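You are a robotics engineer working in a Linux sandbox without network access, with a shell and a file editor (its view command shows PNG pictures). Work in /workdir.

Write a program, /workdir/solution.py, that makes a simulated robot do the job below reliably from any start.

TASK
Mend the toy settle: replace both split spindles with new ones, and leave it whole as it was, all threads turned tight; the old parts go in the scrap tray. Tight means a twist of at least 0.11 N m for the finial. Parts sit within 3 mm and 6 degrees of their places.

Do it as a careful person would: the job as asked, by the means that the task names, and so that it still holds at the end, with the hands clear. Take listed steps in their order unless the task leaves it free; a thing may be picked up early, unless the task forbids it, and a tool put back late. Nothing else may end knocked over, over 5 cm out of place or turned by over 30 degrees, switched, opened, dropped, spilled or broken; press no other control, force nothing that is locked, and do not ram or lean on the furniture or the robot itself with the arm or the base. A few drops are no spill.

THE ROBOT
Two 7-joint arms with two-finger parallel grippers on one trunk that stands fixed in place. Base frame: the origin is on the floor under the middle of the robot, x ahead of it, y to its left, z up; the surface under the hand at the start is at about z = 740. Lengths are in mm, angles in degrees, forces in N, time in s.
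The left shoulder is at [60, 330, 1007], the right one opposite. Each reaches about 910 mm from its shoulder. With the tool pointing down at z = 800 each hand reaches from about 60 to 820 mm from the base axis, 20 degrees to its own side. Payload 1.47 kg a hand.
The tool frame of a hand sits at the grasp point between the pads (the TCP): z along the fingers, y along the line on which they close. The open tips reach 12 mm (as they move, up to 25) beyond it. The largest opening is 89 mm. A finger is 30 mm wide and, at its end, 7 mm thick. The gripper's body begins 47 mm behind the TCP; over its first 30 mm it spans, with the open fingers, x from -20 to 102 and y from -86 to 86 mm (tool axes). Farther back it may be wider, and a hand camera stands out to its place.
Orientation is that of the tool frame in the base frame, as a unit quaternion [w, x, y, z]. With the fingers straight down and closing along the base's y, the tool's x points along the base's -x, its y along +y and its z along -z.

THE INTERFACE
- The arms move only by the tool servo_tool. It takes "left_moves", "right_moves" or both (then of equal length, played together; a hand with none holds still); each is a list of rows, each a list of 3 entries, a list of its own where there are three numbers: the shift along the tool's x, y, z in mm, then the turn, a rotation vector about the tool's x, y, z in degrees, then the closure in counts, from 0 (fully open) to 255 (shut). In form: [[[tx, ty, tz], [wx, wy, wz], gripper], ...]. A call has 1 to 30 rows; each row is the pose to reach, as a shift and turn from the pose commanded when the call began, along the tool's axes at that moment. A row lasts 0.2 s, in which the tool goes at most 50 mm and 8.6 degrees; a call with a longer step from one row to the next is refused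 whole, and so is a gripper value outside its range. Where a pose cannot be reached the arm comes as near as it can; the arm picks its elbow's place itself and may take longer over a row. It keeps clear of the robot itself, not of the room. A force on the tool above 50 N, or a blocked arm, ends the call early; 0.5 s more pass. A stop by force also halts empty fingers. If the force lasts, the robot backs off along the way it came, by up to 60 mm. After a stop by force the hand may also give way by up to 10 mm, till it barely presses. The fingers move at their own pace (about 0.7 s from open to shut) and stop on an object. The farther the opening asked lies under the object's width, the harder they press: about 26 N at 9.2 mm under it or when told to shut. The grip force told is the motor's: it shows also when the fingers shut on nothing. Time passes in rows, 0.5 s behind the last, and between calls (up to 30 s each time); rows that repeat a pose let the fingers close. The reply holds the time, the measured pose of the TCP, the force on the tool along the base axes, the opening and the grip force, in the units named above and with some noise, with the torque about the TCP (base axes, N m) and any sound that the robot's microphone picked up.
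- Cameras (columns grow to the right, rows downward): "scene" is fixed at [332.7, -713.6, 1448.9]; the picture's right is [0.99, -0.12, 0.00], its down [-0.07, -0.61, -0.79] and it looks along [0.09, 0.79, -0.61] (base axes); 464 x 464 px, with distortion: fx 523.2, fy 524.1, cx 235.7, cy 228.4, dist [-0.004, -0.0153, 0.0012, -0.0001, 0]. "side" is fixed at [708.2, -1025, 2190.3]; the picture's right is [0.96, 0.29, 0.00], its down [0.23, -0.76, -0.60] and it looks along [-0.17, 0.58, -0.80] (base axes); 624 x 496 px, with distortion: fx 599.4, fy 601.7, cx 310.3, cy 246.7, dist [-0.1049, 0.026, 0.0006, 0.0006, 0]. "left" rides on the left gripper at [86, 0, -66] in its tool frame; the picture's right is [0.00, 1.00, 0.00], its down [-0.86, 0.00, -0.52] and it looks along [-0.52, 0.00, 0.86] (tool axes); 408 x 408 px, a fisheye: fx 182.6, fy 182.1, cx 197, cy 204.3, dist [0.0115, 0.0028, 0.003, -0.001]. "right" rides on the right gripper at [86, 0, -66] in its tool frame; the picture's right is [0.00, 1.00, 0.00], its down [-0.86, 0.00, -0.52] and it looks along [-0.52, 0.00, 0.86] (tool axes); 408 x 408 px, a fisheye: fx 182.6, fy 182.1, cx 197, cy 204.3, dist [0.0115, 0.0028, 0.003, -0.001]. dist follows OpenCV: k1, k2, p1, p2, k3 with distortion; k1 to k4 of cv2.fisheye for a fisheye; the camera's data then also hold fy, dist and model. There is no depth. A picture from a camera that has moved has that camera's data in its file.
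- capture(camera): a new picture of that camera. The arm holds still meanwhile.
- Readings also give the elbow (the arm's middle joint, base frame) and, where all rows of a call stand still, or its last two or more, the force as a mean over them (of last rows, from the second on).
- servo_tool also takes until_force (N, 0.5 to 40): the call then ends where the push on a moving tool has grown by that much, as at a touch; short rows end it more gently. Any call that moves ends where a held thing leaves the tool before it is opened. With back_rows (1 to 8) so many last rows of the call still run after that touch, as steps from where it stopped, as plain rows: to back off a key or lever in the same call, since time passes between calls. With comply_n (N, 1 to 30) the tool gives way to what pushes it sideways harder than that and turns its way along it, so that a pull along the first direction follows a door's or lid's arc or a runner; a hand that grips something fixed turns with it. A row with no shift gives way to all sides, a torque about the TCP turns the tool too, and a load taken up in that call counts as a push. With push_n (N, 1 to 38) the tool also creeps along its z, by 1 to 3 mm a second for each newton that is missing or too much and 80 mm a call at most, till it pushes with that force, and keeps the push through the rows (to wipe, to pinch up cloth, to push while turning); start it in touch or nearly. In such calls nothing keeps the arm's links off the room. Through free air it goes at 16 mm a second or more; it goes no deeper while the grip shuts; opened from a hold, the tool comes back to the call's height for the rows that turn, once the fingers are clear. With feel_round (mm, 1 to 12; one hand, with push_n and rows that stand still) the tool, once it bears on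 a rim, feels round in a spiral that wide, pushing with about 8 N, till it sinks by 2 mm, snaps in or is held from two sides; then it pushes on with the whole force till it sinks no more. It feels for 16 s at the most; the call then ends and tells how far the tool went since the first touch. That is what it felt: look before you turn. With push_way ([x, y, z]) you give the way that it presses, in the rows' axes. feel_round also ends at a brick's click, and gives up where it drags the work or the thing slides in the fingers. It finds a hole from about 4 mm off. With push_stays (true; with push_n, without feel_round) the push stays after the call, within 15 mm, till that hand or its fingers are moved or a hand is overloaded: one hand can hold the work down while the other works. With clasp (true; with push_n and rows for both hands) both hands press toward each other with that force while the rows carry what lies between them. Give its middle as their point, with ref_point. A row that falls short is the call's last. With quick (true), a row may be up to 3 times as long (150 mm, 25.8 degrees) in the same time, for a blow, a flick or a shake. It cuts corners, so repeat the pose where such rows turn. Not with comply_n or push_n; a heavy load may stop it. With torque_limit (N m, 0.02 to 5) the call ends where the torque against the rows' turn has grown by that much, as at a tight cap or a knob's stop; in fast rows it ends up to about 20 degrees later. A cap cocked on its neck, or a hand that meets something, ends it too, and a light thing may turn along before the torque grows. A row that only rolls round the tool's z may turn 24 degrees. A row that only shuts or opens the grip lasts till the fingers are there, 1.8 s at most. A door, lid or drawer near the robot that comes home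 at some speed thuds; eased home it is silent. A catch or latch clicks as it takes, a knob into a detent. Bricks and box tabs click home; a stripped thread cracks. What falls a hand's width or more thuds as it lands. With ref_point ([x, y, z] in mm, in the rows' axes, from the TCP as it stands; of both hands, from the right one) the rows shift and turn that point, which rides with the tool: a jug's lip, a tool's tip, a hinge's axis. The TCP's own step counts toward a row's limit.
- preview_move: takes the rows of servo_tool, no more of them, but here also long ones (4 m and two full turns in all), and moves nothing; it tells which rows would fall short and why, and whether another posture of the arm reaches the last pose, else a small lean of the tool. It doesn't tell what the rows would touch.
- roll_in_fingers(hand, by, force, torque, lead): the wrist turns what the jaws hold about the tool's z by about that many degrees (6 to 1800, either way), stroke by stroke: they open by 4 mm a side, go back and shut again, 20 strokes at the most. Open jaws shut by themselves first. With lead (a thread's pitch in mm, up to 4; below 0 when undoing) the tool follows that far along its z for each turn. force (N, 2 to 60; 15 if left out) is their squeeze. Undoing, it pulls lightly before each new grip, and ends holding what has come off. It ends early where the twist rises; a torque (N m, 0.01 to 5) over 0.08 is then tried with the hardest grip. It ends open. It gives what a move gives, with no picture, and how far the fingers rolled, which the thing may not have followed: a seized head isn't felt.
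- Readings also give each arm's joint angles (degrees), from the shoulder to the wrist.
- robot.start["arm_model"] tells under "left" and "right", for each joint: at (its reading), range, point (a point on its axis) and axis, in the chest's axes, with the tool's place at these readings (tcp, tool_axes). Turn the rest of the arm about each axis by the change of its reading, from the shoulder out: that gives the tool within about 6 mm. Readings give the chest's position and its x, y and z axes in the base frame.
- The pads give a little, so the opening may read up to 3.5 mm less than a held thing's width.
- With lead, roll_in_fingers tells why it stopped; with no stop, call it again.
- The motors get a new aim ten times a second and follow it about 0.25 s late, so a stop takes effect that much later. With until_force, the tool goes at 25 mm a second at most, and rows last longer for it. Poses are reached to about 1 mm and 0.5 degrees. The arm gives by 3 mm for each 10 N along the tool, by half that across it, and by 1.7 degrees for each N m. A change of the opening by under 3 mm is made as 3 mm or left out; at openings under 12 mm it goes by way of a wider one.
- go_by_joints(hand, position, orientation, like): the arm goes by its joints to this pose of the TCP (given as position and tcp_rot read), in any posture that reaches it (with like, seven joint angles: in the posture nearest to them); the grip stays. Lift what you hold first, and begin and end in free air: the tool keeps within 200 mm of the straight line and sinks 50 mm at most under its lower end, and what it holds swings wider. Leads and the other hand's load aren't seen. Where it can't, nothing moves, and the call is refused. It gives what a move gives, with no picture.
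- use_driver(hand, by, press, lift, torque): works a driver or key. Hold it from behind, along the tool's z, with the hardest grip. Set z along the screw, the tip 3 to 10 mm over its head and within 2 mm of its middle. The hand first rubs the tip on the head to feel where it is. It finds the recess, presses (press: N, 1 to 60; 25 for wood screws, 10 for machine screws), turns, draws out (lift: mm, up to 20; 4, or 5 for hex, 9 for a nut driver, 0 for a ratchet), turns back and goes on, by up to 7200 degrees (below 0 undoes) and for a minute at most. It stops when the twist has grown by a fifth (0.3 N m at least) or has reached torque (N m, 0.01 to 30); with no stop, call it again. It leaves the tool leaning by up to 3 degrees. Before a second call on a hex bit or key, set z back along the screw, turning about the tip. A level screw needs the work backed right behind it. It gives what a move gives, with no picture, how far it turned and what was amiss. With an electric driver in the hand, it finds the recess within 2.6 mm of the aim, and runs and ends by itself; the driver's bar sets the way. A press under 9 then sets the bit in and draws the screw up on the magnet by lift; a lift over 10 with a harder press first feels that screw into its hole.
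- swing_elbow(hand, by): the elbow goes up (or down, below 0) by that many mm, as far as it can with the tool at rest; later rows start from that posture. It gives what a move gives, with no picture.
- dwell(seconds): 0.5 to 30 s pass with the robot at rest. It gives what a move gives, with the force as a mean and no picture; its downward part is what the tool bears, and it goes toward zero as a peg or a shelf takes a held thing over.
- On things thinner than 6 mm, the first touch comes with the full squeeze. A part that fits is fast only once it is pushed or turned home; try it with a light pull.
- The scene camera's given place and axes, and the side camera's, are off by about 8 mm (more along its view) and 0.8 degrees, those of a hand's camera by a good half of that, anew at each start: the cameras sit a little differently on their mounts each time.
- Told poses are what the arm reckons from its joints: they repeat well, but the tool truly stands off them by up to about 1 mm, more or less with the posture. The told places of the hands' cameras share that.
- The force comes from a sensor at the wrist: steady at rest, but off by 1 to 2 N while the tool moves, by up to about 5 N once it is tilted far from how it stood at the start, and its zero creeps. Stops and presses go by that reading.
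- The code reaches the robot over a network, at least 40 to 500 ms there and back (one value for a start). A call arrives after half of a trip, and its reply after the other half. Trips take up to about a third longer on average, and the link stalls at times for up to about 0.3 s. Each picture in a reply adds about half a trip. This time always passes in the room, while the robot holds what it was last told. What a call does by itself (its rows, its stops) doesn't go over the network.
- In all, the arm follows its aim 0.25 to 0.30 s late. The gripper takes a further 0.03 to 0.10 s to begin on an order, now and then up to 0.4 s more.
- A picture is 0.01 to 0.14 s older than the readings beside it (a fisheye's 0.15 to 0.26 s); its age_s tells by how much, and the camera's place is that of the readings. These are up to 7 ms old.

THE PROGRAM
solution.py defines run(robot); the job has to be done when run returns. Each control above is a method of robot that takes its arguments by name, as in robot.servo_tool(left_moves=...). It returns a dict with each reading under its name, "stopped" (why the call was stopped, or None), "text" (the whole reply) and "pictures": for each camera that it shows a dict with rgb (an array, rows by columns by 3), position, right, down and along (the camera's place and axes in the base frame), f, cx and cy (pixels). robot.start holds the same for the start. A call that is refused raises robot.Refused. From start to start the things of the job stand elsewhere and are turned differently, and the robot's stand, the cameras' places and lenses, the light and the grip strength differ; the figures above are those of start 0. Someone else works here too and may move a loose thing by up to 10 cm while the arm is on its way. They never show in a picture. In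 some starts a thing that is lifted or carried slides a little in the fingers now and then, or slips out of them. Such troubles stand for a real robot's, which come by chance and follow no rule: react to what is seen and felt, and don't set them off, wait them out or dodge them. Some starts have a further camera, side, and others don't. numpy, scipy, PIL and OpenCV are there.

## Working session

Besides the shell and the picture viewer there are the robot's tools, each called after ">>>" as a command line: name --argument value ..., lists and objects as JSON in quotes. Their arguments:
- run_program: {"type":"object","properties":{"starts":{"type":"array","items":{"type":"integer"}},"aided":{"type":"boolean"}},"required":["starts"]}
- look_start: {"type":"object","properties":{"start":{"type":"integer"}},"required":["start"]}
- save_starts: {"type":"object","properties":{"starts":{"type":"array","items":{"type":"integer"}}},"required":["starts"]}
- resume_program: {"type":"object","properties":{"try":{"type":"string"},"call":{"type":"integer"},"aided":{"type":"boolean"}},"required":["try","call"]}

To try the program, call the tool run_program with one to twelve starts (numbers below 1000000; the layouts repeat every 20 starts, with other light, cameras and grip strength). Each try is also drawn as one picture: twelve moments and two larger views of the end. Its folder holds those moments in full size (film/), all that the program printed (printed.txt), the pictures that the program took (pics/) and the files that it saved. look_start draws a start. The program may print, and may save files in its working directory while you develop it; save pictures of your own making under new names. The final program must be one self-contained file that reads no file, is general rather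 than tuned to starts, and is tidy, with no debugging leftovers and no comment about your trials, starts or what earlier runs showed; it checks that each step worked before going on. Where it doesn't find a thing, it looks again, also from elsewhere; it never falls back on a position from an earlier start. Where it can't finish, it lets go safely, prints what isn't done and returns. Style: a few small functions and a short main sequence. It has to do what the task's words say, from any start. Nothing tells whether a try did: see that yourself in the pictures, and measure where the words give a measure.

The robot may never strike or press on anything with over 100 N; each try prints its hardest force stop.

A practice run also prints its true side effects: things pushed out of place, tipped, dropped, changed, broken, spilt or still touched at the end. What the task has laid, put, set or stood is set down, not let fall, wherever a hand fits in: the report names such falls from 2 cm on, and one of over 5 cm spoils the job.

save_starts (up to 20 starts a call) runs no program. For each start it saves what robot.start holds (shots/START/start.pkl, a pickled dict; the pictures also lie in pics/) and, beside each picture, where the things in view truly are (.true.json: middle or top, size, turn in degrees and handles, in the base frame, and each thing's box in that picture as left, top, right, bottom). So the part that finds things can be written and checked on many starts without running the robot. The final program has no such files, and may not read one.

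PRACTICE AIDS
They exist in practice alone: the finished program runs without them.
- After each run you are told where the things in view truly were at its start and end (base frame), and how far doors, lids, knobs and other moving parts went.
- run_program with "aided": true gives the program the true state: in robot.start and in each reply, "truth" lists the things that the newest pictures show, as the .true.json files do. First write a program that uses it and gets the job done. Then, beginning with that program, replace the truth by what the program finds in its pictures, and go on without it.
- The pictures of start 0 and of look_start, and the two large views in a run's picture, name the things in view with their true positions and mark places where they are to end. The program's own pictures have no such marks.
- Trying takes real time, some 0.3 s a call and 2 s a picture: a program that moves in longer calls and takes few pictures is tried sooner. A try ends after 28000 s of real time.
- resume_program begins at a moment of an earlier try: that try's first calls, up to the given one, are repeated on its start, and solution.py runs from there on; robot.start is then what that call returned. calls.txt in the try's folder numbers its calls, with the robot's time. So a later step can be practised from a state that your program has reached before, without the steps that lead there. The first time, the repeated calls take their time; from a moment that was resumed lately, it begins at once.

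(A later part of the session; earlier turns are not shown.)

```bash
cd /workdir; ls; ls dev runs; wc -l dev/*.py; cat dev/motion.py
```

```text
dev
pics
runs
shots
solution.py
start0
v
dev:
cam.py
debug.py
e1.py
e2.py
e3.py
e4.py
e5.py
e6.py
e7.py
e8.py
held.py
kin.py
lg.py
lib0.py
lib1.py
mk.sh
mont.py
motion.py
st.py
st1.py
state.py
t1.py
t10.py
t11.py
t12.py
t13.py
t14.py
t2.py
t3.py
t4.py
t5.py
t6.py
t7.py
t8.py
t9.py
task.py
vision.py
vt.py
wrap.py
x.py
x1.py

runs:
002_start0
003_start0
004_start0
005_start0
006_start0
007_start0
008_start1
009_start1
010_start2
010_start3
011_start2
011_start3
011_start4
011_start5
011_start6
011_start7
012_start4
013_start4
014_start4
015_start10
015_start11
015_start12
015_start13
015_start14
015_start15
015_start16
015_start17
015_start6
015_start7
015_start8
015_start9
   30 dev/cam.py
   54 dev/debug.py
   16 dev/e1.py
   21 dev/e2.py
   25 dev/e3.py
   30 dev/e4.py
   39 dev/e5.py
  107 dev/e6.py
   93 dev/e7.py
   12 dev/e8.py
   19 dev/held.py
   28 dev/kin.py
   11 dev/lg.py
   49 dev/lib0.py
   83 dev/lib1.py
   14 dev/mont.py
  190 dev/motion.py
    9 dev/st.py
   20 dev/st1.py
   13 dev/state.py
    9 dev/t1.py
   13 dev/t10.py
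    5 dev/t11.py
    6 dev/t12.py
   10 dev/t13.py
   18 dev/t14.py
   13 dev/t2.py
   11 dev/t3.py
   34 dev/t4.py
   19 dev/t5.py
   18 dev/t6.py
   12 dev/t7.py
    5 dev/t8.py
    6 dev/t9.py
  376 dev/task.py
  245 dev/vision.py
   63 dev/vt.py
   27 dev/wrap.py
   23 dev/x.py
   14 dev/x1.py
 1790 total
import numpy as np, cv2
from scipy.ndimage import gaussian_filter1d
from scipy.spatial.transform import Rotation

DOWN = np.diag([-1.0, 1.0, -1.0])
UP = np.array([0.0, 0.0, 1.0])
NO = (0, 0, 0)
SHUT = 255
CARRY = 1055.0


class Trouble(Exception):
    """A step did not work out."""


def vec(*a):
    return np.array(a, float)


def turn(rotvec):
    """Rotation matrix of a rotation vector in degrees."""
    return Rotation.from_rotvec(np.radians(rotvec)).as_matrix()


def turn_of(matrix):
    return np.degrees(Rotation.from_matrix(matrix).as_rotvec())


def heading(matrix):
    return np.degrees(np.arctan2(matrix[1, 0], matrix[0, 0]))


def wrap(angle, period=360.0):
    return (angle + period / 2) % period - period / 2


def compose(outer, inner):
    """Poses are (place, axes)."""
    return outer[0] + outer[1] @ inner[0], outer[1] @ inner[1]


def inverse(pose):
    return -pose[1].T @ pose[0], pose[1].T


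def told_frame(picture):
    axes = np.array([picture["right"], picture["down"], picture["along"]], float).T
    return vec(*picture["position"]), Rotation.from_matrix(axes).as_matrix()


def attitude(yaw, pitch=0.0):
    """Fingers down; at yaw 0 the camera is on the robot's side; pitch leans the fingers away from it."""
    return turn([0, 0, yaw]) @ turn([0, -pitch, 0]) @ DOWN


def lean_and_yaw(matrix):
    axis = np.cross(-UP, matrix[:, 2])
    size = np.linalg.norm(axis)
    lean = axis / (size + 1e-12) * np.degrees(np.arctan2(size, -matrix[2, 2]))
    return lean, heading(turn(-lean) @ matrix @ DOWN)


class Hand:
    """One arm: its readings, its commanded pose and its moves in the base frame."""

    def __init__(self, robot, side):
        self.robot, self.side = robot, side
        self.sign = 1 if side == "left" else -1
        self.shoulder = np.add(robot.start["arm_model"][side]["point"][0], robot.start["chest position"])
        self.reply = robot.start
        self.aim = self.pose()
        self.closure = 0
        self.mount = np.zeros(6)
        self.camera = compose(inverse(self.aim), told_frame(robot.start["pictures"][side]))

    def read(self, name):
        return self.reply[f"{self.side}_{name}"]

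    def pose(self):
        w, x, y, z = self.read("tcp_rot")
        return vec(*self.read("position")), Rotation.from_quat([x, y, z, w]).as_matrix()

    def yaw(self):
        """The tool's yaw, counted through the wrist's whole range."""
        j = self.read("joint angles")
        rough = j[6] + 180 - j[0] - j[2] * np.cos(np.radians(j[1])) + j[4] * np.cos(np.radians(j[5]))
        return self.sign * rough + wrap(lean_and_yaw(self.aim[1])[1] - self.sign * rough)

    def bearing(self, point):
        return np.degrees(np.arctan2(point[1] - self.shoulder[1], point[0] - self.shoulder[0]))

    def servo(self, rows, **options):
        """Plays rows of (shift, turn[, closure]); returns why it stopped, or None."""
        rows = [[[float(v) for v in r[0]], [float(v) for v in r[1]], int(r[2] if len(r) > 2 else self.closure)]
                for r in rows]
        self.reply = self.robot.servo_tool(**{f"{self.side}_moves": rows}, **options)
        self.closure = rows[-1][2]
        place, axes = self.aim
        place, axes = place + axes @ rows[-1][0], axes @ turn(rows[-1][1])
        now, now_axes = self.pose()
        miss = turn_of(axes.T @ now_axes)
        if self.reply["stopped"] or "push_n" in options or np.linalg.norm(now - place) > 3 or np.linalg.norm(miss) > 2:
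            self.aim = now, now_axes
        else:
            self.aim = (place + now) / 2, axes @ turn(miss / 2)
        return self.reply["stopped"]

    def command(self, name, **arguments):
        self.reply = getattr(self.robot, name)(hand=self.side, **arguments)
        self.aim = self.pose()
        return self.reply["stopped"]

    def roll(self, angle):
        count = int(np.ceil(abs(angle) / 23.5))
        return self.servo([((0, 0, 0), (0, 0, angle * i / count)) for i in range(1, count + 1)])

    def rows_to(self, place, axes, step):
        start, start_axes = self.aim
        shift, change = start_axes.T @ (place - start), turn_of(start_axes.T @ axes)
        count = int(np.ceil(max(np.linalg.norm(shift) / step, np.linalg.norm(change) / 8, 1)))
        count = min(count, 30)
        return [(shift * i / count, change * i / count) for i in range(1, count + 1)]

    def go(self, place, axes=None, step=45, within=3.0):
        """Goes straight to a pose, rolling the way that the wrist's range allows, and checks the arrival."""
        place = vec(*place)
        axes = self.aim[1] if axes is None else axes
        bearing = self.bearing(place)
        spin = bearing + self.sign * (self.sign * (lean_and_yaw(axes)[1] - bearing) % 360) - self.yaw()
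        stopped = self.roll(-spin) if abs(spin) > 25 else None
        for attempt in range(4):
            stopped = stopped or self.servo(self.rows_to(place, axes, step))
            if stopped:
                raise Trouble(f"the {self.side} hand was stopped on its way: {stopped}")
            now, now_axes = self.pose()
            miss, skew = np.linalg.norm(now - place), np.linalg.norm(turn_of(now_axes.T @ axes))
            if miss < within and skew < max(within * 0.7, 0.45):
                return
        if miss > 3 or skew > 2:
            raise Trouble(f"the {self.side} hand did not reach {np.round(place)}")

    def shift(self, by, **options):
        self.go(self.aim[0] + by, **options)

    def travel(self, place, axes=None):
        """Goes up, across and down."""
        level = max(min(self.aim[0][2], CARRY), place[2])
        if level > self.aim[0][2] + 5:
            self.go((*self.aim[0][:2], level))
        if level > place[2] + 5:
            self.go((*place[:2], level), axes)
        self.go(place, axes)

    def ease(self, place, axes=None):
        """Goes slowly to a pose where nothing should be in the way."""
        axes = self.aim[1] if axes is None else axes
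        if self.servo(self.rows_to(place, axes, 5), until_force=5):
            raise Trouble(f"the {self.side} hand was stopped: {self.reply['stopped']}")
        if np.linalg.norm(self.pose()[0] - place) > 1.3:
            self.go(place, axes)

    def touch(self, by, force=3.0, step=2.0):
        """Moves by this much at most; True if it met something."""
        return bool(self.servo(self.rows_to(self.aim[0] + by, self.aim[1], step), until_force=force))

    def press(self, force):
        self.servo([(NO, NO)] * 4, push_n=force)

    def height(self):
        return self.read("position")[2]

    def rest(self):
        """Stands still for a moment; returns the upward force on the tool."""
        self.reply = self.robot.dwell(seconds=0.5)
        return self.read("ft_force")[2]

    def look(self):
        self.rest()
        return View(self, self.robot.capture(camera=self.side)["pictures"][self.side])

    def open(self, width):
        self.servo([((0, 0, 0), (0, 0, 0), closure_for(width))])

    def shut(self):
        self.servo([((0, 0, 0), (0, 0, 0), SHUT)] * 2)
        return self.read("gripper_width")


def closure_for(width):
    return int(np.clip(round((88.9 - width) / 0.3486), 0, SHUT))
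```

```bash
cd /workdir; cat dev/vision.py
```

```text
# ---------------------------------------------------------------- shapes

class Prism:
    """An upright block with rounded corners (front radius, back radius); top may be a function of y."""

    def __init__(self, paint, depth, length, radii, bottom, top, at=(0, 0, 0)):
        self.paint, self.at, self.bottom = paint, vec(*at), bottom
        ring = []
        for quarter, (sx, sy) in enumerate(((1, 1), (-1, 1), (-1, -1), (1, -1))):
            radius = radii[sx > 0]
            for angle in np.radians(quarter * 90 + np.linspace(0, 90, 7)):
                ring.append((sx * (depth / 2 - radius) + radius * np.cos(angle),
                             sy * (length / 2 - radius) + radius * np.sin(angle)))
        ring = np.array(ring + ring[:1])
        run = np.r_[0, np.cumsum(np.linalg.norm(np.diff(ring, axis=0), axis=1))]
        marks = np.arange(1, run[-1] - 1, 2.0)

        def rim(s):
            x, y = np.interp(s, run, ring[:, 0]), np.interp(s, run, ring[:, 1])
            return np.c_[x, y, top(y) if callable(top) else np.full(len(s), top)]

        self.rim, self.along = rim(marks), unit(rim(marks + 0.3) - rim(marks - 0.3))

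    def outline(self, eye):
        """Silhouette points and their outward normals, as seen from an eye above."""
        points, along = self.rim.copy(), self.along.copy()
        facing = np.sum(np.cross(along, UP) * (eye - points), axis=1) > 0
        points[facing, 2], along[facing, 2] = self.bottom, 0
        return points, unit(np.cross(along, eye - points))


class Lathe:
    """A turned part, from its profile of (height, radius)."""

    def __init__(self, paint, profile, at=(0, 0, 0)):
        self.paint, self.at = paint, vec(*at)
        self.profile = np.array(profile, float)
        run = np.r_[0, np.cumsum(np.linalg.norm(np.diff(self.profile, axis=0), axis=1))]
        marks = np.arange(0, run[-1], 0.02)
        z, r = (gaussian_filter1d(np.interp(marks, run, self.profile[:, i]), 15) for i in (0, 1))
        self.z, self.r, self.slope = z, r, unit(np.c_[np.gradient(z), -np.gradient(r)])

    def outline(self, eye):
        away, towards = np.hypot(eye[0], eye[1]) + 1e-6, np.arctan2(eye[1], eye[0])
        cosine = (self.slope[:, 0] * self.r - self.slope[:, 1] * (eye[2] - self.z)) / (self.slope[:, 0] * away + 1e-9)
        keep = np.flatnonzero(np.abs(cosine) < 1)
        if len(keep) == 0:
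            return np.zeros((0, 3)), np.zeros((0, 3))
        side = np.arccos(cosine[keep])
        run = np.r_[0, np.cumsum(np.hypot(np.diff(self.z[keep]), np.diff(side) * self.r[keep][1:]))]
        picks = np.unique(run.astype(int), return_index=True)[1]
        keep, angle = np.tile(keep[picks], 2), np.r_[towards + side[picks], towards - side[picks]]
        radial = np.c_[np.cos(angle), np.sin(angle), 0 * angle]
        points = radial * self.r[keep, None] + UP * self.z[keep, None]
        normals = radial * self.slope[keep, :1] + UP * self.slope[keep, 1:]
        ray = points[:, None] + unit(eye - points)[:, None] * np.linspace(-90, 90, 121)[:, None]
        body = np.interp(ray[..., 2], self.profile[:, 0], self.profile[:, 1], left=0, right=0)
        clear = np.all(np.hypot(ray[..., 0], ray[..., 1]) > body - 0.3, axis=1)
        return points[clear], normals[clear]


class Hole:
    """The mouth of a hole in a green top."""

    def __init__(self, radius, at):
        angle = np.linspace(0, 2 * np.pi, 24, endpoint=False)
        self.paint, self.at = "bare", vec(*at)
        self.rim = radius * np.c_[np.cos(angle), np.sin(angle), 0 * angle]

    def outline(self, eye):
        return self.rim, unit(np.cross(np.cross(UP, self.rim), eye - self.rim))


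def unit(a):
    return a / (np.linalg.norm(a, axis=-1, keepdims=True) + 1e-12)


def rail_top(y):
    return 26 + 7 * (1 + np.cos(np.pi * np.clip(y / 95, -1, 1)))


TABLE = 740.0
SEAT_TOP, RAIL_FOOT, FINIAL_FOOT, STUD_TOP = 88.0, 168.0, 194.0, 203.0
BACK, POST, HOLES = 36.0, 108.0, (-72.0, -36.0, 0.0, 36.0, 72.0)
TENON, SPINDLE_LENGTH = 15.0, 109.0
SEAT = [Prism("green", 110, 250, (20, 6), 68, SEAT_TOP)]
RAIL = [Prism("green", 24, 250, (0.1, 0.1), 0, rail_top)]
SETTLE = SEAT + [Prism("green", 24, 250, (0.1, 0.1), 0, rail_top, at=(BACK, 0, RAIL_FOOT))]
LOOSE_RAIL = RAIL + [Hole(4.5, (0, y, 26)) for y in (-POST, POST)]
BLOCK = [Prism("wood", 55.2, 109.2, (3, 3), 0.5, 25.6)]
TRAY = [Prism("red", 159.4, 99.4, (7, 7), 0, 30)]
HALF_SPINDLE = [(0, 0), (0.01, 1.5), (5, 4), (15, 4), (15.01, 7.2), (17, 7.2), (21, 5), (24.5, 7.3), (28, 5.5), (40, 6.9), (48, 7.4)]
SPINDLE = [Lathe("bare", HALF_SPINDLE + [(54.5, 7.45)] + [(SPINDLE_LENGTH - z, r) for z, r in HALF_SPINDLE[::-1]])]
FINIAL = [Lathe("bare", [(0, 0), (0.01, 11.2), (3, 11.2), (6, 7.5), (9, 7.5), (13, 12.5), (24, 12.5), (31.99, 3), (32, 0)])]


# ---------------------------------------------------------------- pictures

class View:
    """One picture of a hand's camera, with its colours told relative to the table's."""

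    def __init__(self, hand, picture):
        self.hand, self.picture = hand, picture
        self.tool = hand.pose()[0], told_frame(picture)[1] @ hand.camera[1].T
        rgb = picture["rgb"].astype(np.float32)
        self.rgb = rgb / table_colour(rgb)
        smooth = cv2.GaussianBlur(self.rgb, (0, 0), 0.7) + 0.02
        red, blue = np.log(smooth[..., 0] / smooth[..., 1]), np.log(smooth[..., 2] / smooth[..., 1])
        light = smooth.mean(axis=2)
        self.paints = {name: mask.astype(np.float32) for name, mask in {
            "green": (red < -0.2) & (blue < -0.04) & (blue > 1.3 * red) & (light > 0.12),
            "red": (red > 0.55) & (blue > -0.3) & (light > 0.1),
            "wood": (red > 0.11) & (red < 0.5) & (blue < -0.2) & (blue > -0.7) & (light > 0.3),
            "brown": (red > 0.22) & (blue < -0.12) & (light > 0.1) & (light < 0.62),
            "cream": (red > -0.17) & (red < 0.16) & (blue > -0.4) & (light > 0.36),
            "dark": light < 0.12}.items()}
        self.paints["bare"] = 1 - self.paints["green"]

    def frame(self):
        return compose(compose(self.tool, self.hand.camera), (self.hand.mount[:3], turn(self.hand.mount[3:])))

    def pixels(self, points):
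        p, (eye, axes) = self.picture, self.frame()
        x, y, z = np.moveaxis((points - eye) @ axes, -1, 0)
        radius = np.hypot(x, y) + 1e-9
        angle = np.arctan2(radius, z)
        scale = angle * np.polyval([*p["dist"][3::-1], 1], angle ** 2) / radius
        scale = np.where(angle < np.radians(62), scale, 1e6)
        return (p["cx"] + p["f"] * x * scale).astype(np.float32), (p["cy"] + p["fy"] * y * scale).astype(np.float32)

    def sample(self, image, points):
        """The image's values at a 2-d array of points in the room; NaN outside the picture."""
        return cv2.remap(image, *self.pixels(points), cv2.INTER_LINEAR, borderValue=(np.nan,) * 3)

    def edges(self, paint, points, normals, reach):
        """For each silhouette point: how many pixels outward the paint's edge lies, and how clear it is."""
        steps = np.arange(-reach - 2, reach + 2.1, 0.5)
        pixel = np.linalg.norm(points - self.frame()[0], axis=1) / self.picture["f"]
        lines = points[:, None] + (normals * pixel[:, None])[:, None] * steps[:, None]
        rgb, painted = self.sample(self.rgb, lines), self.sample(self.paints[paint], lines)
        seen = ~np.isnan(painted).any(axis=1)
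        rgb, painted = gaussian_filter1d(np.nan_to_num(rgb), 1.2, axis=1), np.nan_to_num(painted)
        slope = rgb[:, 5:-3] - rgb[:, 3:-5]
        level = slope.mean(axis=2)
        strength = np.sqrt(level ** 2 + 6 * np.sum((slope - level[..., None]) ** 2, axis=2))
        fitting = painted[:, :-8] * (1 - painted[:, 8:]) * seen[:, None]
        peak = np.zeros_like(strength)
        peak[:, 1:-1] = (strength[:, 1:-1] >= strength[:, :-2]) & (strength[:, 1:-1] > strength[:, 2:])
        score = peak * fitting * np.minimum(strength / 0.08, 1) * (1 - 0.3 * np.abs(steps[4:-4]) / reach)
        rows, best = np.arange(len(points)), np.clip(score.argmax(axis=1), 1, score.shape[1] - 2)
        before, at, after = (strength[rows, best + i] for i in (-1, 0, 1))
        offset = steps[4:-4][best] + 0.25 * np.clip((before - after) / (before - 2 * at + after - 1e-9), -1, 1)
        return offset, score[rows, best] > 0.4, seen


def table_colour(rgb):
    """The commonest bright and nearly grey colour in the upper part of a hand's picture."""
    pixels = cv2.blur(rgb, (3, 3))[:280:3, ::3].reshape(-1, 3) + 1
    tint = np.log(pixels[:, [0, 2]] / pixels[:, 1:2])
    chosen = (pixels[:, 1] > 70) & (pixels.max(axis=1) < 252) & (np.abs(tint - (0.05, -0.13)).max(axis=1) < 0.2)
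    if chosen.sum() < 100:
        return vec(200, 190, 165).astype(np.float32)
    for width in (0.1, 0.05):
        chosen &= np.abs(tint - np.median(tint[chosen], axis=0)).max(axis=1) < width
    light = np.percentile(pixels[chosen, 1], 70)
    red, blue = np.exp(np.median(tint[chosen], axis=0))
    return (light * vec(red, 1, blue)).astype(np.float32)


def equations(view, shape, pose, reach):
    """Edge offsets in pixels, and how a move of the body or of the camera would change the silhouette."""
    (place, axes), (eye, camera) = pose, view.frame()
    rows, count = [], 0
    for part in shape:
        points, normals = part.outline(axes.T @ (eye - place) - part.at)
        if len(points) == 0:
            continue
        points = points + part.at
        room, outward = place + points @ axes.T, normals @ axes.T
        offset, found, seen = view.edges(part.paint, room, outward, reach)
        gain = view.picture["f"] / np.linalg.norm(room - eye, axis=1, keepdims=True)
        ray, across = (room - eye) @ camera, outward @ camera
        rows.append(np.c_[offset, gain * normals, gain * np.radians(np.cross(points, normals)),
                          -gain * across, gain * np.radians(np.cross(across, ray))][found])
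        count += seen.sum()
    return (np.vstack(rows) if rows else np.zeros((0, 13))), count


def fit(shape, pose, views, slack, reaches=(7, 5, 3, 2, 2), calibrate=False):
    """Lays a shape's silhouette on the pictures' edges.

    slack is the expected error of the pose: shifts and turns along the body's axes, 0 for what is known.
    Returns the pose and the share of the silhouette that the pictures bear out.
    """
    moved = np.zeros(6)
    hand = views[0].hand
    spread = np.r_[slack, vec(4, 4, 4, 0.5, 0.5, 0.5) * calibrate] + 1e-6
    for reach in reaches:
        found = [equations(view, shape, pose, reach) for view in views]
        rows = np.vstack([f[0] for f in found])
        if len(rows) < 8:
            return pose, 0.0
        offset, slopes, left = rows[:, 0], rows[:, 1:] * spread, rows[:, 0]
        prior = np.r_[moved, hand.mount * calibrate] / spread
        for scale in reach * vec(1, 0.6, 0.4, 0.25, 0.2):
            weighted = slopes.T / (1 + (left / scale) ** 2) ** 2
            change = np.linalg.solve(weighted @ slopes + np.eye(12), weighted @ offset - prior)
            left = offset - slopes @ change
        change *= spread
        moved += change[:6]
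        hand.mount = hand.mount + change[6:]
        pose = pose[0] + pose[1] @ change[:3], pose[1] @ turn(change[3:6])
    borne = np.abs(left) < 0.8
    directions = unit(rows[borne, 1:4])[:, :2]
    if np.linalg.eigvalsh(directions.T @ directions)[0] < 3:
        return pose, 0.0
    return pose, borne.sum() / sum(f[1] for f in found)


def candidates(view, paint, height, size, around, span, yaws, count=4):
    """Poses on the table where a rectangle of this paint, size and height shows in the picture."""
    cell = 3.0
    grid = np.arange(-span - max(size) / 2 - 15, span + max(size) / 2 + 15, cell)
    x, y = np.meshgrid(around[0] + grid, around[1] + grid, indexing="ij")
    plan = np.nan_to_num(view.sample(view.paints[paint], np.dstack([x, y, 0 * x + TABLE + height])))
    half = int((np.hypot(*size) / 2 + 15) / cell)
    u, v = np.mgrid[-half:half + 1, -half:half + 1] * cell
    scores = []
    for yaw in yaws:
        local = np.dstack([u, v, 0 * u]) @ turn([0, 0, yaw])
        beyond = np.max(np.abs(local[..., :2]) - np.divide(size, 2), axis=2)
        inside, ring = beyond < -1, (beyond > 3) & (beyond < 15)
        scores.append(cv2.filter2D(plan, -1, inside / inside.sum() - 0.7 * ring / ring.sum(),
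                                   borderType=cv2.BORDER_CONSTANT))
    best, which = np.max(scores, axis=0), np.argmax(scores, axis=0)
    poses = []
    for _ in range(count):
        i = np.unravel_index(best.argmax(), best.shape)
        if best[i] < 0.3:
            break
        poses.append((vec(x[i], y[i], TABLE), turn([0, 0, yaws[which[i]]])))
        best[np.hypot(x - x[i], y - y[i]) < 25] = 0
    return poses
```

```bash
cd /workdir; cat dev/task.py; cat dev/debug.py dev/wrap.py dev/mk.sh
```

```text
# ---------------------------------------------------------------- finding things

FLAT = (30, 30, 0, 0, 0, 10)


class Thing:
    """Something that stands on the table, followed from picture to picture."""

    def __init__(self, name, shape, height, size, least, place, yaw=0.0, span=300):
        self.name, self.shape, self.height, self.size, self.least = name, shape, height, size, least
        self.pose, self.span = (vec(place[0], place[1], TABLE), turn([0, 0, yaw])), span

    def at(self, x, y, z):
        return self.pose[0] + self.pose[1] @ (x, y, z)

    def yaw(self):
        return heading(self.pose[1])

    def seen_in(self, view):
        yaws = self.yaw() + np.arange(-80, 81, 10)
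        guesses = candidates(view, self.shape[0].paint, self.height, self.size, self.pose[0], self.span, yaws)
        pose, share = max((fit(self.shape, guess, [view], FLAT) for guess in [self.pose] + guesses), key=lambda r: r[1])
        if share >= self.least:
            self.pose, self.span = pose, 160
        return share >= self.least

    def confirm(self, view):
        """Makes sure from close by that the thing is still where it was seen."""
        pose, share = fit(self.shape, self.pose, [view], FLAT)
        if share < 0.6 * self.least or np.linalg.norm(pose[0] - self.pose[0]) > 3:
            raise Trouble(f"the {self.name} has moved")
        self.pose = pose


def find(hand, thing):
    """Looks for a thing from where the hand is, then from other places."""
    place = hand.aim[0]
    for shift in (None, (0, 0, 50), (-60, 70, 100), (-60, -70, 100), (50, 0, 100)):
        if shift:
            hand.travel((*(place + shift)[:2], max(place[2], CARRY) + shift[2]))
        view = hand.look()
        if thing.seen_in(view):
            return view
    raise Trouble(f"the {thing.name} is not to be found")


def hover(hand, thing, spot, yaw, pitch=0.0):
    """Brings the hand over a spot of a thing, turned by yaw against it, and follows the thing if it has been moved."""
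    for _ in range(4):
        place = thing.at(*spot)
        hand.travel(place, attitude(thing.yaw() + yaw, pitch))
        view = find(hand, thing)
        if np.linalg.norm(thing.at(*spot) - place) < 12:
            if np.linalg.norm(hand.aim[0] - place) > 12:
                hand.travel(thing.at(*spot))
            return view
    raise Trouble(f"the {thing.name} does not stay in one place")


def calibrate(hand, settle):
    """Finds how the hand's camera sits on its mount, from four views all round the settle."""
    for _ in range(3):
        views, hand.mount = [], np.zeros(6)
        place = settle.at(BACK - 20, 20 * hand.sign, 280)
        for quarter in range(4):
            hand.travel(place, attitude(hand.bearing(place) + hand.sign * (45 + 90 * quarter)))
            views.append(hand.look())
        settle.seen_in(views[0])
        for _ in range(2):
            settle.pose, _ = fit(SETTLE, settle.pose, views, FLAT, calibrate=True)
        singles = [fit(SETTLE, settle.pose, [view], FLAT) for view in views]
        if all(share > 0.25 and np.linalg.norm(pose[0] - settle.pose[0]) < 1.2 for pose, share in singles):
            return views[0]
        find(hand, settle)
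    raise Trouble(f"the {hand.side} camera's pictures of the settle do not agree")


def split_spindles(view, settle):
    """The places along the back where the spindle is brown instead of cream."""
    points = np.array([[settle.at(BACK - 6, y, z) for z in range(100, 150, 2)] for y in HOLES])
    colour = view.sample(view.rgb, points)
    tint = np.log(np.median(colour[..., 0] / (colour[..., 1] + 1e-3), axis=1))
    return [y for y, red in zip(HOLES, tint) if red > 0.13]


# ---------------------------------------------------------------- handling

STROKE, PITCH, TIGHT, HOLD = 282.0, 1.0, 0.16, 29.0


def grip(hand, width, name):
    if abs(hand.shut() - width) > 3:
        hand.open(width + 14)
        raise Trouble(f"the fingers did not close on the {name}")


def set_down(hand, place, opening):
    """Lowers what the hand holds till it bears on something, with the TCP near this place, and lets go."""
    hand.travel(place + 25 * UP)
    if not hand.touch(-40 * UP):
        raise Trouble("nothing was felt to set the part on")
    hand.open(opening)


def screw(hand, angle, **options):
    """Shuts on a finial and turns it, following its thread; positive is clockwise."""
    angles = np.linspace(0, angle, int(np.ceil(abs(angle) / 23.5)) + 1)
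    stopped = hand.servo([((0, 0, PITCH * a / 360), (0, 0, a), SHUT) for a in angles], **options)
    if abs(hand.read("gripper_width") - 25) > 3:
        raise Trouble("the finial is not in the fingers")
    return stopped


def swing(hand, angle):
    """Opens and rolls to a new hold; returns the upward force that the free hand reads."""
    angles = np.linspace(0, angle, int(np.ceil(abs(angle) / 23.5)) + 1)
    hand.servo([(NO, (0, 0, a), closure_for(38)) for a in angles])
    return hand.read("ft_force")[2]


def find_stud(hand, place):
    """Feels for the stud with the finial's bore, in rings round the place where it was seen."""
    hand.ease(place + 14 * UP + 4.5 * hand.aim[1][:, 1])
    if not hand.touch(-20 * UP, step=1):
        raise Trouble("the stud was not felt")
    top = hand.height()
    rings = [(0, 0)] + [(1.8, a) for a in range(0, 360, 60)] + [(3.4, a) for a in range(0, 360, 30)]
    for radius, angle in rings:
        hand.go((*hand.aim[0][:2], top + 3))
        hand.go(vec(*place[:2], top + 3) + turn([0, 0, angle]) @ (radius, 0, 0))
        hand.touch(-9 * UP, step=1)
        if hand.height() > top - 2.2:
            hand.press(7)
        if hand.height() < top - 2.2:
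            return
    raise Trouble("the finial does not go onto the stud")


def on_thread(hand, free):
    """Pulls lightly at the finial in the fingers."""
    hand.shift(3.5 * UP)
    held = hand.rest() < free - 1.4
    if held:
        hand.shift(-3.5 * UP)
    return held


# ---------------------------------------------------------------- the job

class Job:
    def __init__(self, robot):
        self.left, self.right = Hand(robot, "left"), Hand(robot, "right")
        self.settle = Thing("settle", SETTLE, SEAT_TOP, (110, 250), 0.25, (450, 0), span=350)
        self.tray = self.block = self.rail = None
        self.split, self.parked = [], {}

    def stand_by(self, hand):
        place = self.settle.pose[0] + ((56, 260, 320) if hand is self.left else (0, -330, 320))
        hand.travel(place, attitude(30 if hand is self.left else -180))

    def survey(self):
        find(self.left, self.settle)
        self.stand_by(self.left)
        calibrate(self.right, self.settle)
        self.stand_by(self.right)
        self.tray = Thing("scrap tray", TRAY, 30, (160, 100), 0.62, self.right.aim[0] + (120, 0, 0))
        find(self.right, self.tray)
        self.split = split_spindles(calibrate(self.left, self.settle), self.settle)
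        if len(self.split) != 2:
            raise Trouble(f"{len(self.split)} split spindles were seen instead of two")

    def take_off_finial(self, y):
        hand, settle = self.left, self.settle
        hover(hand, settle, (BACK, y, 265), hand.bearing(settle.at(BACK, y, 0)) + 39 - settle.yaw())
        hand.open(40)
        hand.ease(settle.at(BACK, y, FINIAL_FOOT + HOLD))
        settle.confirm(hand.look())
        free = hand.rest()
        for count in range(12):
            screw(hand, -STROKE)
            if count >= 6 and not on_thread(hand, free):
                break
            free = swing(hand, STROKE)
        else:
            raise Trouble("the finial does not come off")
        hand.ease(hand.aim[0] + 25 * UP)
        spot = (-33, 92 * np.sign(y))
        hover(hand, settle, (*spot, 260), max(0, hand.bearing(settle.at(*spot, 0)) + 20 - settle.yaw()))
        set_down(hand, settle.at(*spot, SEAT_TOP + HOLD), 45)
        self.parked[y] = spot
        hand.shift(40 * UP)
        self.parked_finial(y)

    def parked_finial(self, y):
        """Where the finial stands on the seat, seen from just above it."""
        guess = self.settle.at(*self.parked[y], SEAT_TOP), np.eye(3)
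        pose, share = fit(FINIAL, guess, [self.left.look()], (8, 8, 0, 0, 0, 0), reaches=(12, 7, 5, 3, 2, 2))
        if share < 0.5:
            raise Trouble("the finial does not stand where it was put")
        return pose[0]

    def take_off_rail(self):
        hand, settle = self.left, self.settle
        hover(hand, settle, (BACK, 0, 270), 90)
        hand.open(45)
        hand.ease(settle.at(BACK, 0, RAIL_FOOT + 34), attitude(settle.yaw() + 90))
        settle.confirm(hand.look())
        grip(hand, 24, "rail")
        hand.ease(hand.aim[0] + 50 * UP)
        settle.shape = SEAT
        self.rail = Thing("rail", RAIL, 33, (24, 250), 0.6, settle.at(-134, 0, 0), settle.yaw(), span=160)
        hand.shift(12 * UP)
        set_down(hand, self.rail.at(0, 0, 34), 45)
        hand.shift(110 * UP)
        find(hand, self.rail)
        hand.go((*hand.aim[0][:2], CARRY))

    def scrap_spindle(self, y, lane):
        hand, settle, tray = self.right, self.settle, self.tray
        hand.open(26)
        hover(hand, settle, (-10, y, 270), 180)
        axes = attitude(settle.yaw() + 180, -62)
        hand.go(settle.at(BACK, y, 147) - 60 * axes[:, 2], axes)
        settle.confirm(hand.look())
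        hand.ease(settle.at(BACK, y, 132) - 12 * axes[:, 2])
        grip(hand, 14.7, "split spindle")
        hand.ease(hand.aim[0] + 22 * UP)
        hand.shift(settle.pose[1] @ (-30, 0, 130))
        hover(hand, tray, (-40, 0, 280), 180, 10)
        hand.go(tray.at(0, lane, 130))
        tray.confirm(hand.look())
        set_down(hand, tray.at(0, lane, 36), 26)
        hand.go(tray.at(-30, lane, 270))
        hand.look()

    def take_new_spindle(self, along):
        hand, settle = self.left, self.settle
        hand.open(36)
        if self.block is None:
            self.block = Thing("spindle block", BLOCK, 26, (56, 110), 0.48, settle.at(60, 240, 0), settle.yaw())
            hand.travel(self.block.at(0, 0, 300), attitude(settle.yaw() + 270))
            find(hand, self.block)
        block = self.block
        hover(hand, block, (0, along, 270), 270)
        hover(hand, block, (0, along, 165), 270)
        hand.ease(block.at(0, along, 100))
        block.confirm(hand.look())
        grip(hand, 14.7, "new spindle")
        hand.ease(hand.aim[0] + 22 * UP)
        hand.go((*hand.aim[0][:2], CARRY))

    def fit_spindle(self, y, along):
        hand, settle = self.left, self.settle
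        attempt(self.take_new_spindle, along)
        hover(hand, settle, (BACK - 20, y, CARRY - TABLE), 60)
        hand.go(settle.at(BACK, y, 290))
        hand.ease(settle.at(BACK, y, 192))
        view = hand.look()
        settle.confirm(view)
        hand.ease(settle.at(BACK, y, 186))
        hand.touch(-30 * UP)
        hand.press(7)
        hand.look()
        if hand.height() > 910:
            raise Trouble("the new spindle does not go into its hole")
        hand.open(28)
        hand.go((*hand.aim[0][:2], 1005), step=20)
        hand.look()

    def put_on_rail(self):
        hand, settle, rail = self.left, self.settle, self.rail
        hand.open(45)
        hover(hand, rail, (0, 0, 265), 90)
        hover(hand, rail, (0, 0, 120), 90)
        hand.go(rail.at(0, 0, 75), attitude(rail.yaw() + 90))
        hand.ease(rail.at(0, 0, 34))
        grip(hand, 24, "rail")
        held = compose(inverse(hand.pose()), rail.pose)
        hand.shift(230 * UP)
        view = hand.look()
        pose, share = fit(LOOSE_RAIL, compose(view.tool, held), [view], (2, 5, 6, 5, 1, 1))
        held = compose(inverse(view.tool), pose)
        settle.seen_in(view)
        view = hover(hand, settle, (BACK, 0, 265), 90)
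        pose, share = fit(LOOSE_RAIL, compose(view.tool, held), [view], (2, 5, 6, 5, 1, 1), reaches=(12, 7, 5, 3, 2, 2))
        held = compose(inverse(view.tool), pose)
        hand.ease(*compose((settle.at(BACK, 0, STUD_TOP + 6), settle.pose[1]), inverse(held)))
        hand.look()
        seated = compose((settle.at(BACK, 0, RAIL_FOOT), settle.pose[1]), inverse(held))[0][2]
        for _ in range(4):
            hand.touch((seated - 5 - hand.aim[0][2]) * UP, force=4)
            hand.press(6)
            if hand.height() < seated + 3:
                break
            circle = [((1.2 * np.cos(a) * min(1, a), 1.2 * np.sin(a) * min(1, a), 0), NO) for a in np.linspace(0, 4 * np.pi, 16)]
            hand.servo(circle + [(NO, NO)], push_n=5)
        else:
            raise Trouble("the rail does not go down")
        hand.open(45)
        hand.go((*hand.aim[0][:2], 1010))
        settle.shape = SETTLE

    def put_on_finial(self, y):
        hand, settle = self.left, self.settle
        spot = self.parked[y]
        hand.open(45)
        hover(hand, settle, (*spot, 265), max(0, hand.bearing(settle.at(*spot, 0)) + 20 - settle.yaw()))
        hand.go(settle.at(*spot, 160))
        hand.ease(self.parked_finial(y) + HOLD * UP)
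        grip(hand, 25, "finial")
        hand.shift(20 * UP)
        hand.look()
        hover(hand, settle, (BACK, y, 262), hand.bearing(settle.at(BACK, y, 0)) + 39 + STROKE - settle.yaw())
        free = hand.rest()
        find_stud(hand, settle.at(BACK, y, STUD_TOP + HOLD))
        turned = 0.0
        for count in range(12):
            before = hand.yaw()
            stopped = screw(hand, STROKE, torque_limit=0.08)
            turned += before - hand.yaw()
            if stopped:
                break
            if count == 0 and not on_thread(hand, free):
                raise Trouble("the finial does not take the thread")
            swing(hand, -STROKE)
        print("turned", turned)
        self.tighten()
        hand.open(45)
        hand.go((*hand.aim[0][:2], 1010))

    def tighten(self):
        hand = self.left
        for _ in range(3):
            swing(hand, hand.yaw() - hand.bearing(hand.aim[0]) - 240)
            free = hand.read("ft_torque")[2]
            hand.shut()
            for _ in range(25):
                hand.roll(5)
                if hand.read("ft_torque")[2] - free > TIGHT:
                    return
        raise Trouble("the finial does not get tight")


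def attempt(step, *arguments):
    for last in (False, False, True):
        try:
            return step(*arguments)
        except Trouble as why:
            if last or "has moved" not in str(why):
                raise


def run(robot):
    job = Job(robot)
    try:
        job.survey()
        for y in (-POST, POST):
            attempt(job.take_off_finial, y)
        attempt(job.take_off_rail)
        job.stand_by(job.left)
        for y, lane in zip(job.split, (-16, 16)):
            attempt(job.scrap_spindle, y, lane)
        job.stand_by(job.right)
        for y, along in zip(job.split, (25, -25)):
            job.fit_spindle(y, along)
        job.put_on_rail()
        for y in (-POST, POST):
            job.put_on_finial(y)
        job.stand_by(job.left)
        print("done")
    except (Trouble, robot.Refused) as why:
        print("not finished:", why)
        job.left.look(), job.right.look()
        robot.capture(camera="scene")

import time as _time, pickle as _pickle
class Guard:
    """development wrapper: watchdog, log, saved pictures"""
    def __init__(s,robot,calls=500,secs=1200):
        s._r=robot; s._n=0; s._t0=_time.time(); s._calls=calls; s._secs=secs; s.Refused=robot.Refused; s.k=0; s.tag=''; s.extra=None; s.cur='left'
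        s.start=dict(robot.start)
        if 'left_position' not in s.start: s.start.update(robot.dwell(seconds=0.5))
        if 'arm_model' not in s.start: s.start['arm_model']={'left':{'point':[[60,330,0]]},'right':{'point':[[60,-330,0]]}}
        s.last=s.start; s.log=open('log.txt','w')
    def __getattr__(s,name):
        f=getattr(s._r,name)
        def call(**k):
            s._n+=1
            if s._n>s._calls or _time.time()-s._t0>s._secs: raise SystemExit('watchdog')
            rep=f(**k)
            if name=='capture':
                _pickle.dump({'pic':rep['pictures'][k['camera']],'cam':k['camera'],'truth':rep.get('truth'),'extra':getattr(s,'extra',None),'read':{a:b for a,b in s.last.items() if a!='pictures'}},open(f'snap_{s.k:03d}_{s.tag}.pkl','wb'))
                s.log.write(f'{s._n} capture {k["camera"]} snap_{s.k:03d}_{s.tag}\n'); s.k+=1; s.truth=rep.get('truth')
            elif 'left_position' in rep:
                s.last=rep
                for h in ('left','right'):
                    if h+'_moves' in k or k.get('hand')==h or name=='dwell' and h==s.cur:
                        s.cur=h
                        extra=' | '.join(l for l in rep['text'].split('\n') if not any(l.startswith(x) for x in('left_','right_','chest','t:','left joints allow','right joints allow')))
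                        opts={a:b for a,b in k.items() if not a.endswith('_moves') and a!='hand'}
                        s.log.write(f"{s._n} {name[:5]} {opts or ''} t={rep['t']} rt={_time.time()-s._t0:.0f} {h[0]} {rep[h+'_position']} q{rep[h+'_tcp_rot']} F{rep[h+'_ft_force']} T{rep[h+'_ft_torque']} w{rep[h+'_gripper_width']}/{rep[h+'_finger_force']} el{rep[h+'_elbow']} J{rep[h+'_joint angles']} {extra}\n")
            if rep.get('truth'):
                s.truth=rep['truth']
                line='; '.join('%s %s %s %s'%(t['name'][:6],[int(c) for c in t['centre']],int(t['yaw']),t['tilt']) for t in rep['truth'] if 'centre' in t and t['name'] in ALL+('spindle block','scrap tray'))
                items=set(line.split('; ')); new=items-getattr(s,'_seen',set()); s._seen=items
                if new: s.log.write('      T '+'; '.join(sorted(new))+'\n')
            s.log.flush()
            return rep
        return call
def snap(robot,cam,tag):
    _time.sleep(0.3); robot.tag=tag; return robot.capture(camera=cam)
def tr(rep,name): return [t for t in rep['truth'] if t['name']==name]
def ptruth(rep,*names):
    print('   ','; '.join('%s %s %s %s'%(t['name'][:8],t['centre'],t['yaw'],t['tilt']) for t in rep['truth'] if t['name'] in names))
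ALL=('finial','toy settle seat','crest rail','split spindle','cream spindle')
def settle_true(rep):
    P=np.array([t['centre'][:2] for t in rep['truth'] if 'spindle' in t['name'] and abs(t['centre'][2]-867)<2])
    s=tr(rep,'toy settle seat')[0]; yaw=s['yaw']+90
    B=turn([0,0,yaw]); c=np.array(s['centre'][:2]+[0])+B@[36,0,0]
    k=np.round((P-c[:2])@B[:2,1]/36)*36
    c[:2]=np.mean(np.vstack([P-k[:,None]*B[:2,1],c[:2]]),0)
    return c,yaw,B
def show(h,tag=''):
    print(tag,'t',h.reply['t'],h.read('position'),'F',h.read('ft_force'),'T',h.read('ft_torque'),'w',h.read('gripper_width'),h.read('finger_force'),'el',h.read('elbow'),'J',h.read('joint angles'),(h.reply['stopped'] or '')[:60])
def hands(robot):
    L,R=Hand(robot,'left'),Hand(robot,'right')
    for h in (L,R): h.closure=255 if h.read('finger_force')>5 else closure_for(h.read('gripper_width'))
    return L,R

import sys as _sys, traceback as _tb
_run, _fit = run, fit
_G = [None]
def _caller(skip=2):
    names=[f.name for f in _tb.extract_stack()[:-skip] if not f.name.startswith(('<','_')) and f.name not in('run','look','call','fit')]
    return '.'.join(names[-3:])
def fit(shape,pose,views,slack,*a,**k):
    p,s=_fit(shape,pose,views,slack,*a,**k)
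    name=[n for n in ('SETTLE','SEAT','RAIL','BLOCK','TRAY','SPINDLE','FINIAL') if globals()[n] is shape]
    if s>0.2 or 'seen_in' not in _caller():
        _G[0].log.write('      fit %s %s %s %s %.2f%s\n'%(_caller().split('.')[-1],name[0] if name else '?',np.round(p[0],1).tolist(),np.round(turn_of(p[1]),1).tolist(),s,' mount %s'%np.round(views[0].hand.mount,2).tolist() if k.get('calibrate') else ''))
    return p,s
_look=Hand.look
def _look2(self):
    _G[0].tag=_caller(1); _G[0].extra={'mount':self.mount,'camera':self.camera}
    return _look(self)
Hand.look=_look2
_init=Trouble.__init__
def _tinit(self,*a):
    _init(self,*a); _G[0].log.write('!!! TROUBLE %s in %s\n'%(a,_caller(1))); print('   (trouble t=%s call %d: %s in %s)'%(_G[0].last['t'],_G[0]._n,a[0],_caller(1)))
Trouble.__init__=_tinit
def run(robot):
    _G[0]=Guard(robot,CALLS,SECS)
    _run(_G[0])
    print('t',_G[0].last['t'],'calls',_G[0]._n,'real',int(_time.time()-_G[0]._t0))
CALLS,SECS=1500,3600
#!/bin/sh
cd /workdir/dev; cat motion.py vision.py task.py debug.py wrap.py $1 > ../solution.py; python3 -c "import ast;ast.parse(open('../solution.py').read())"
```

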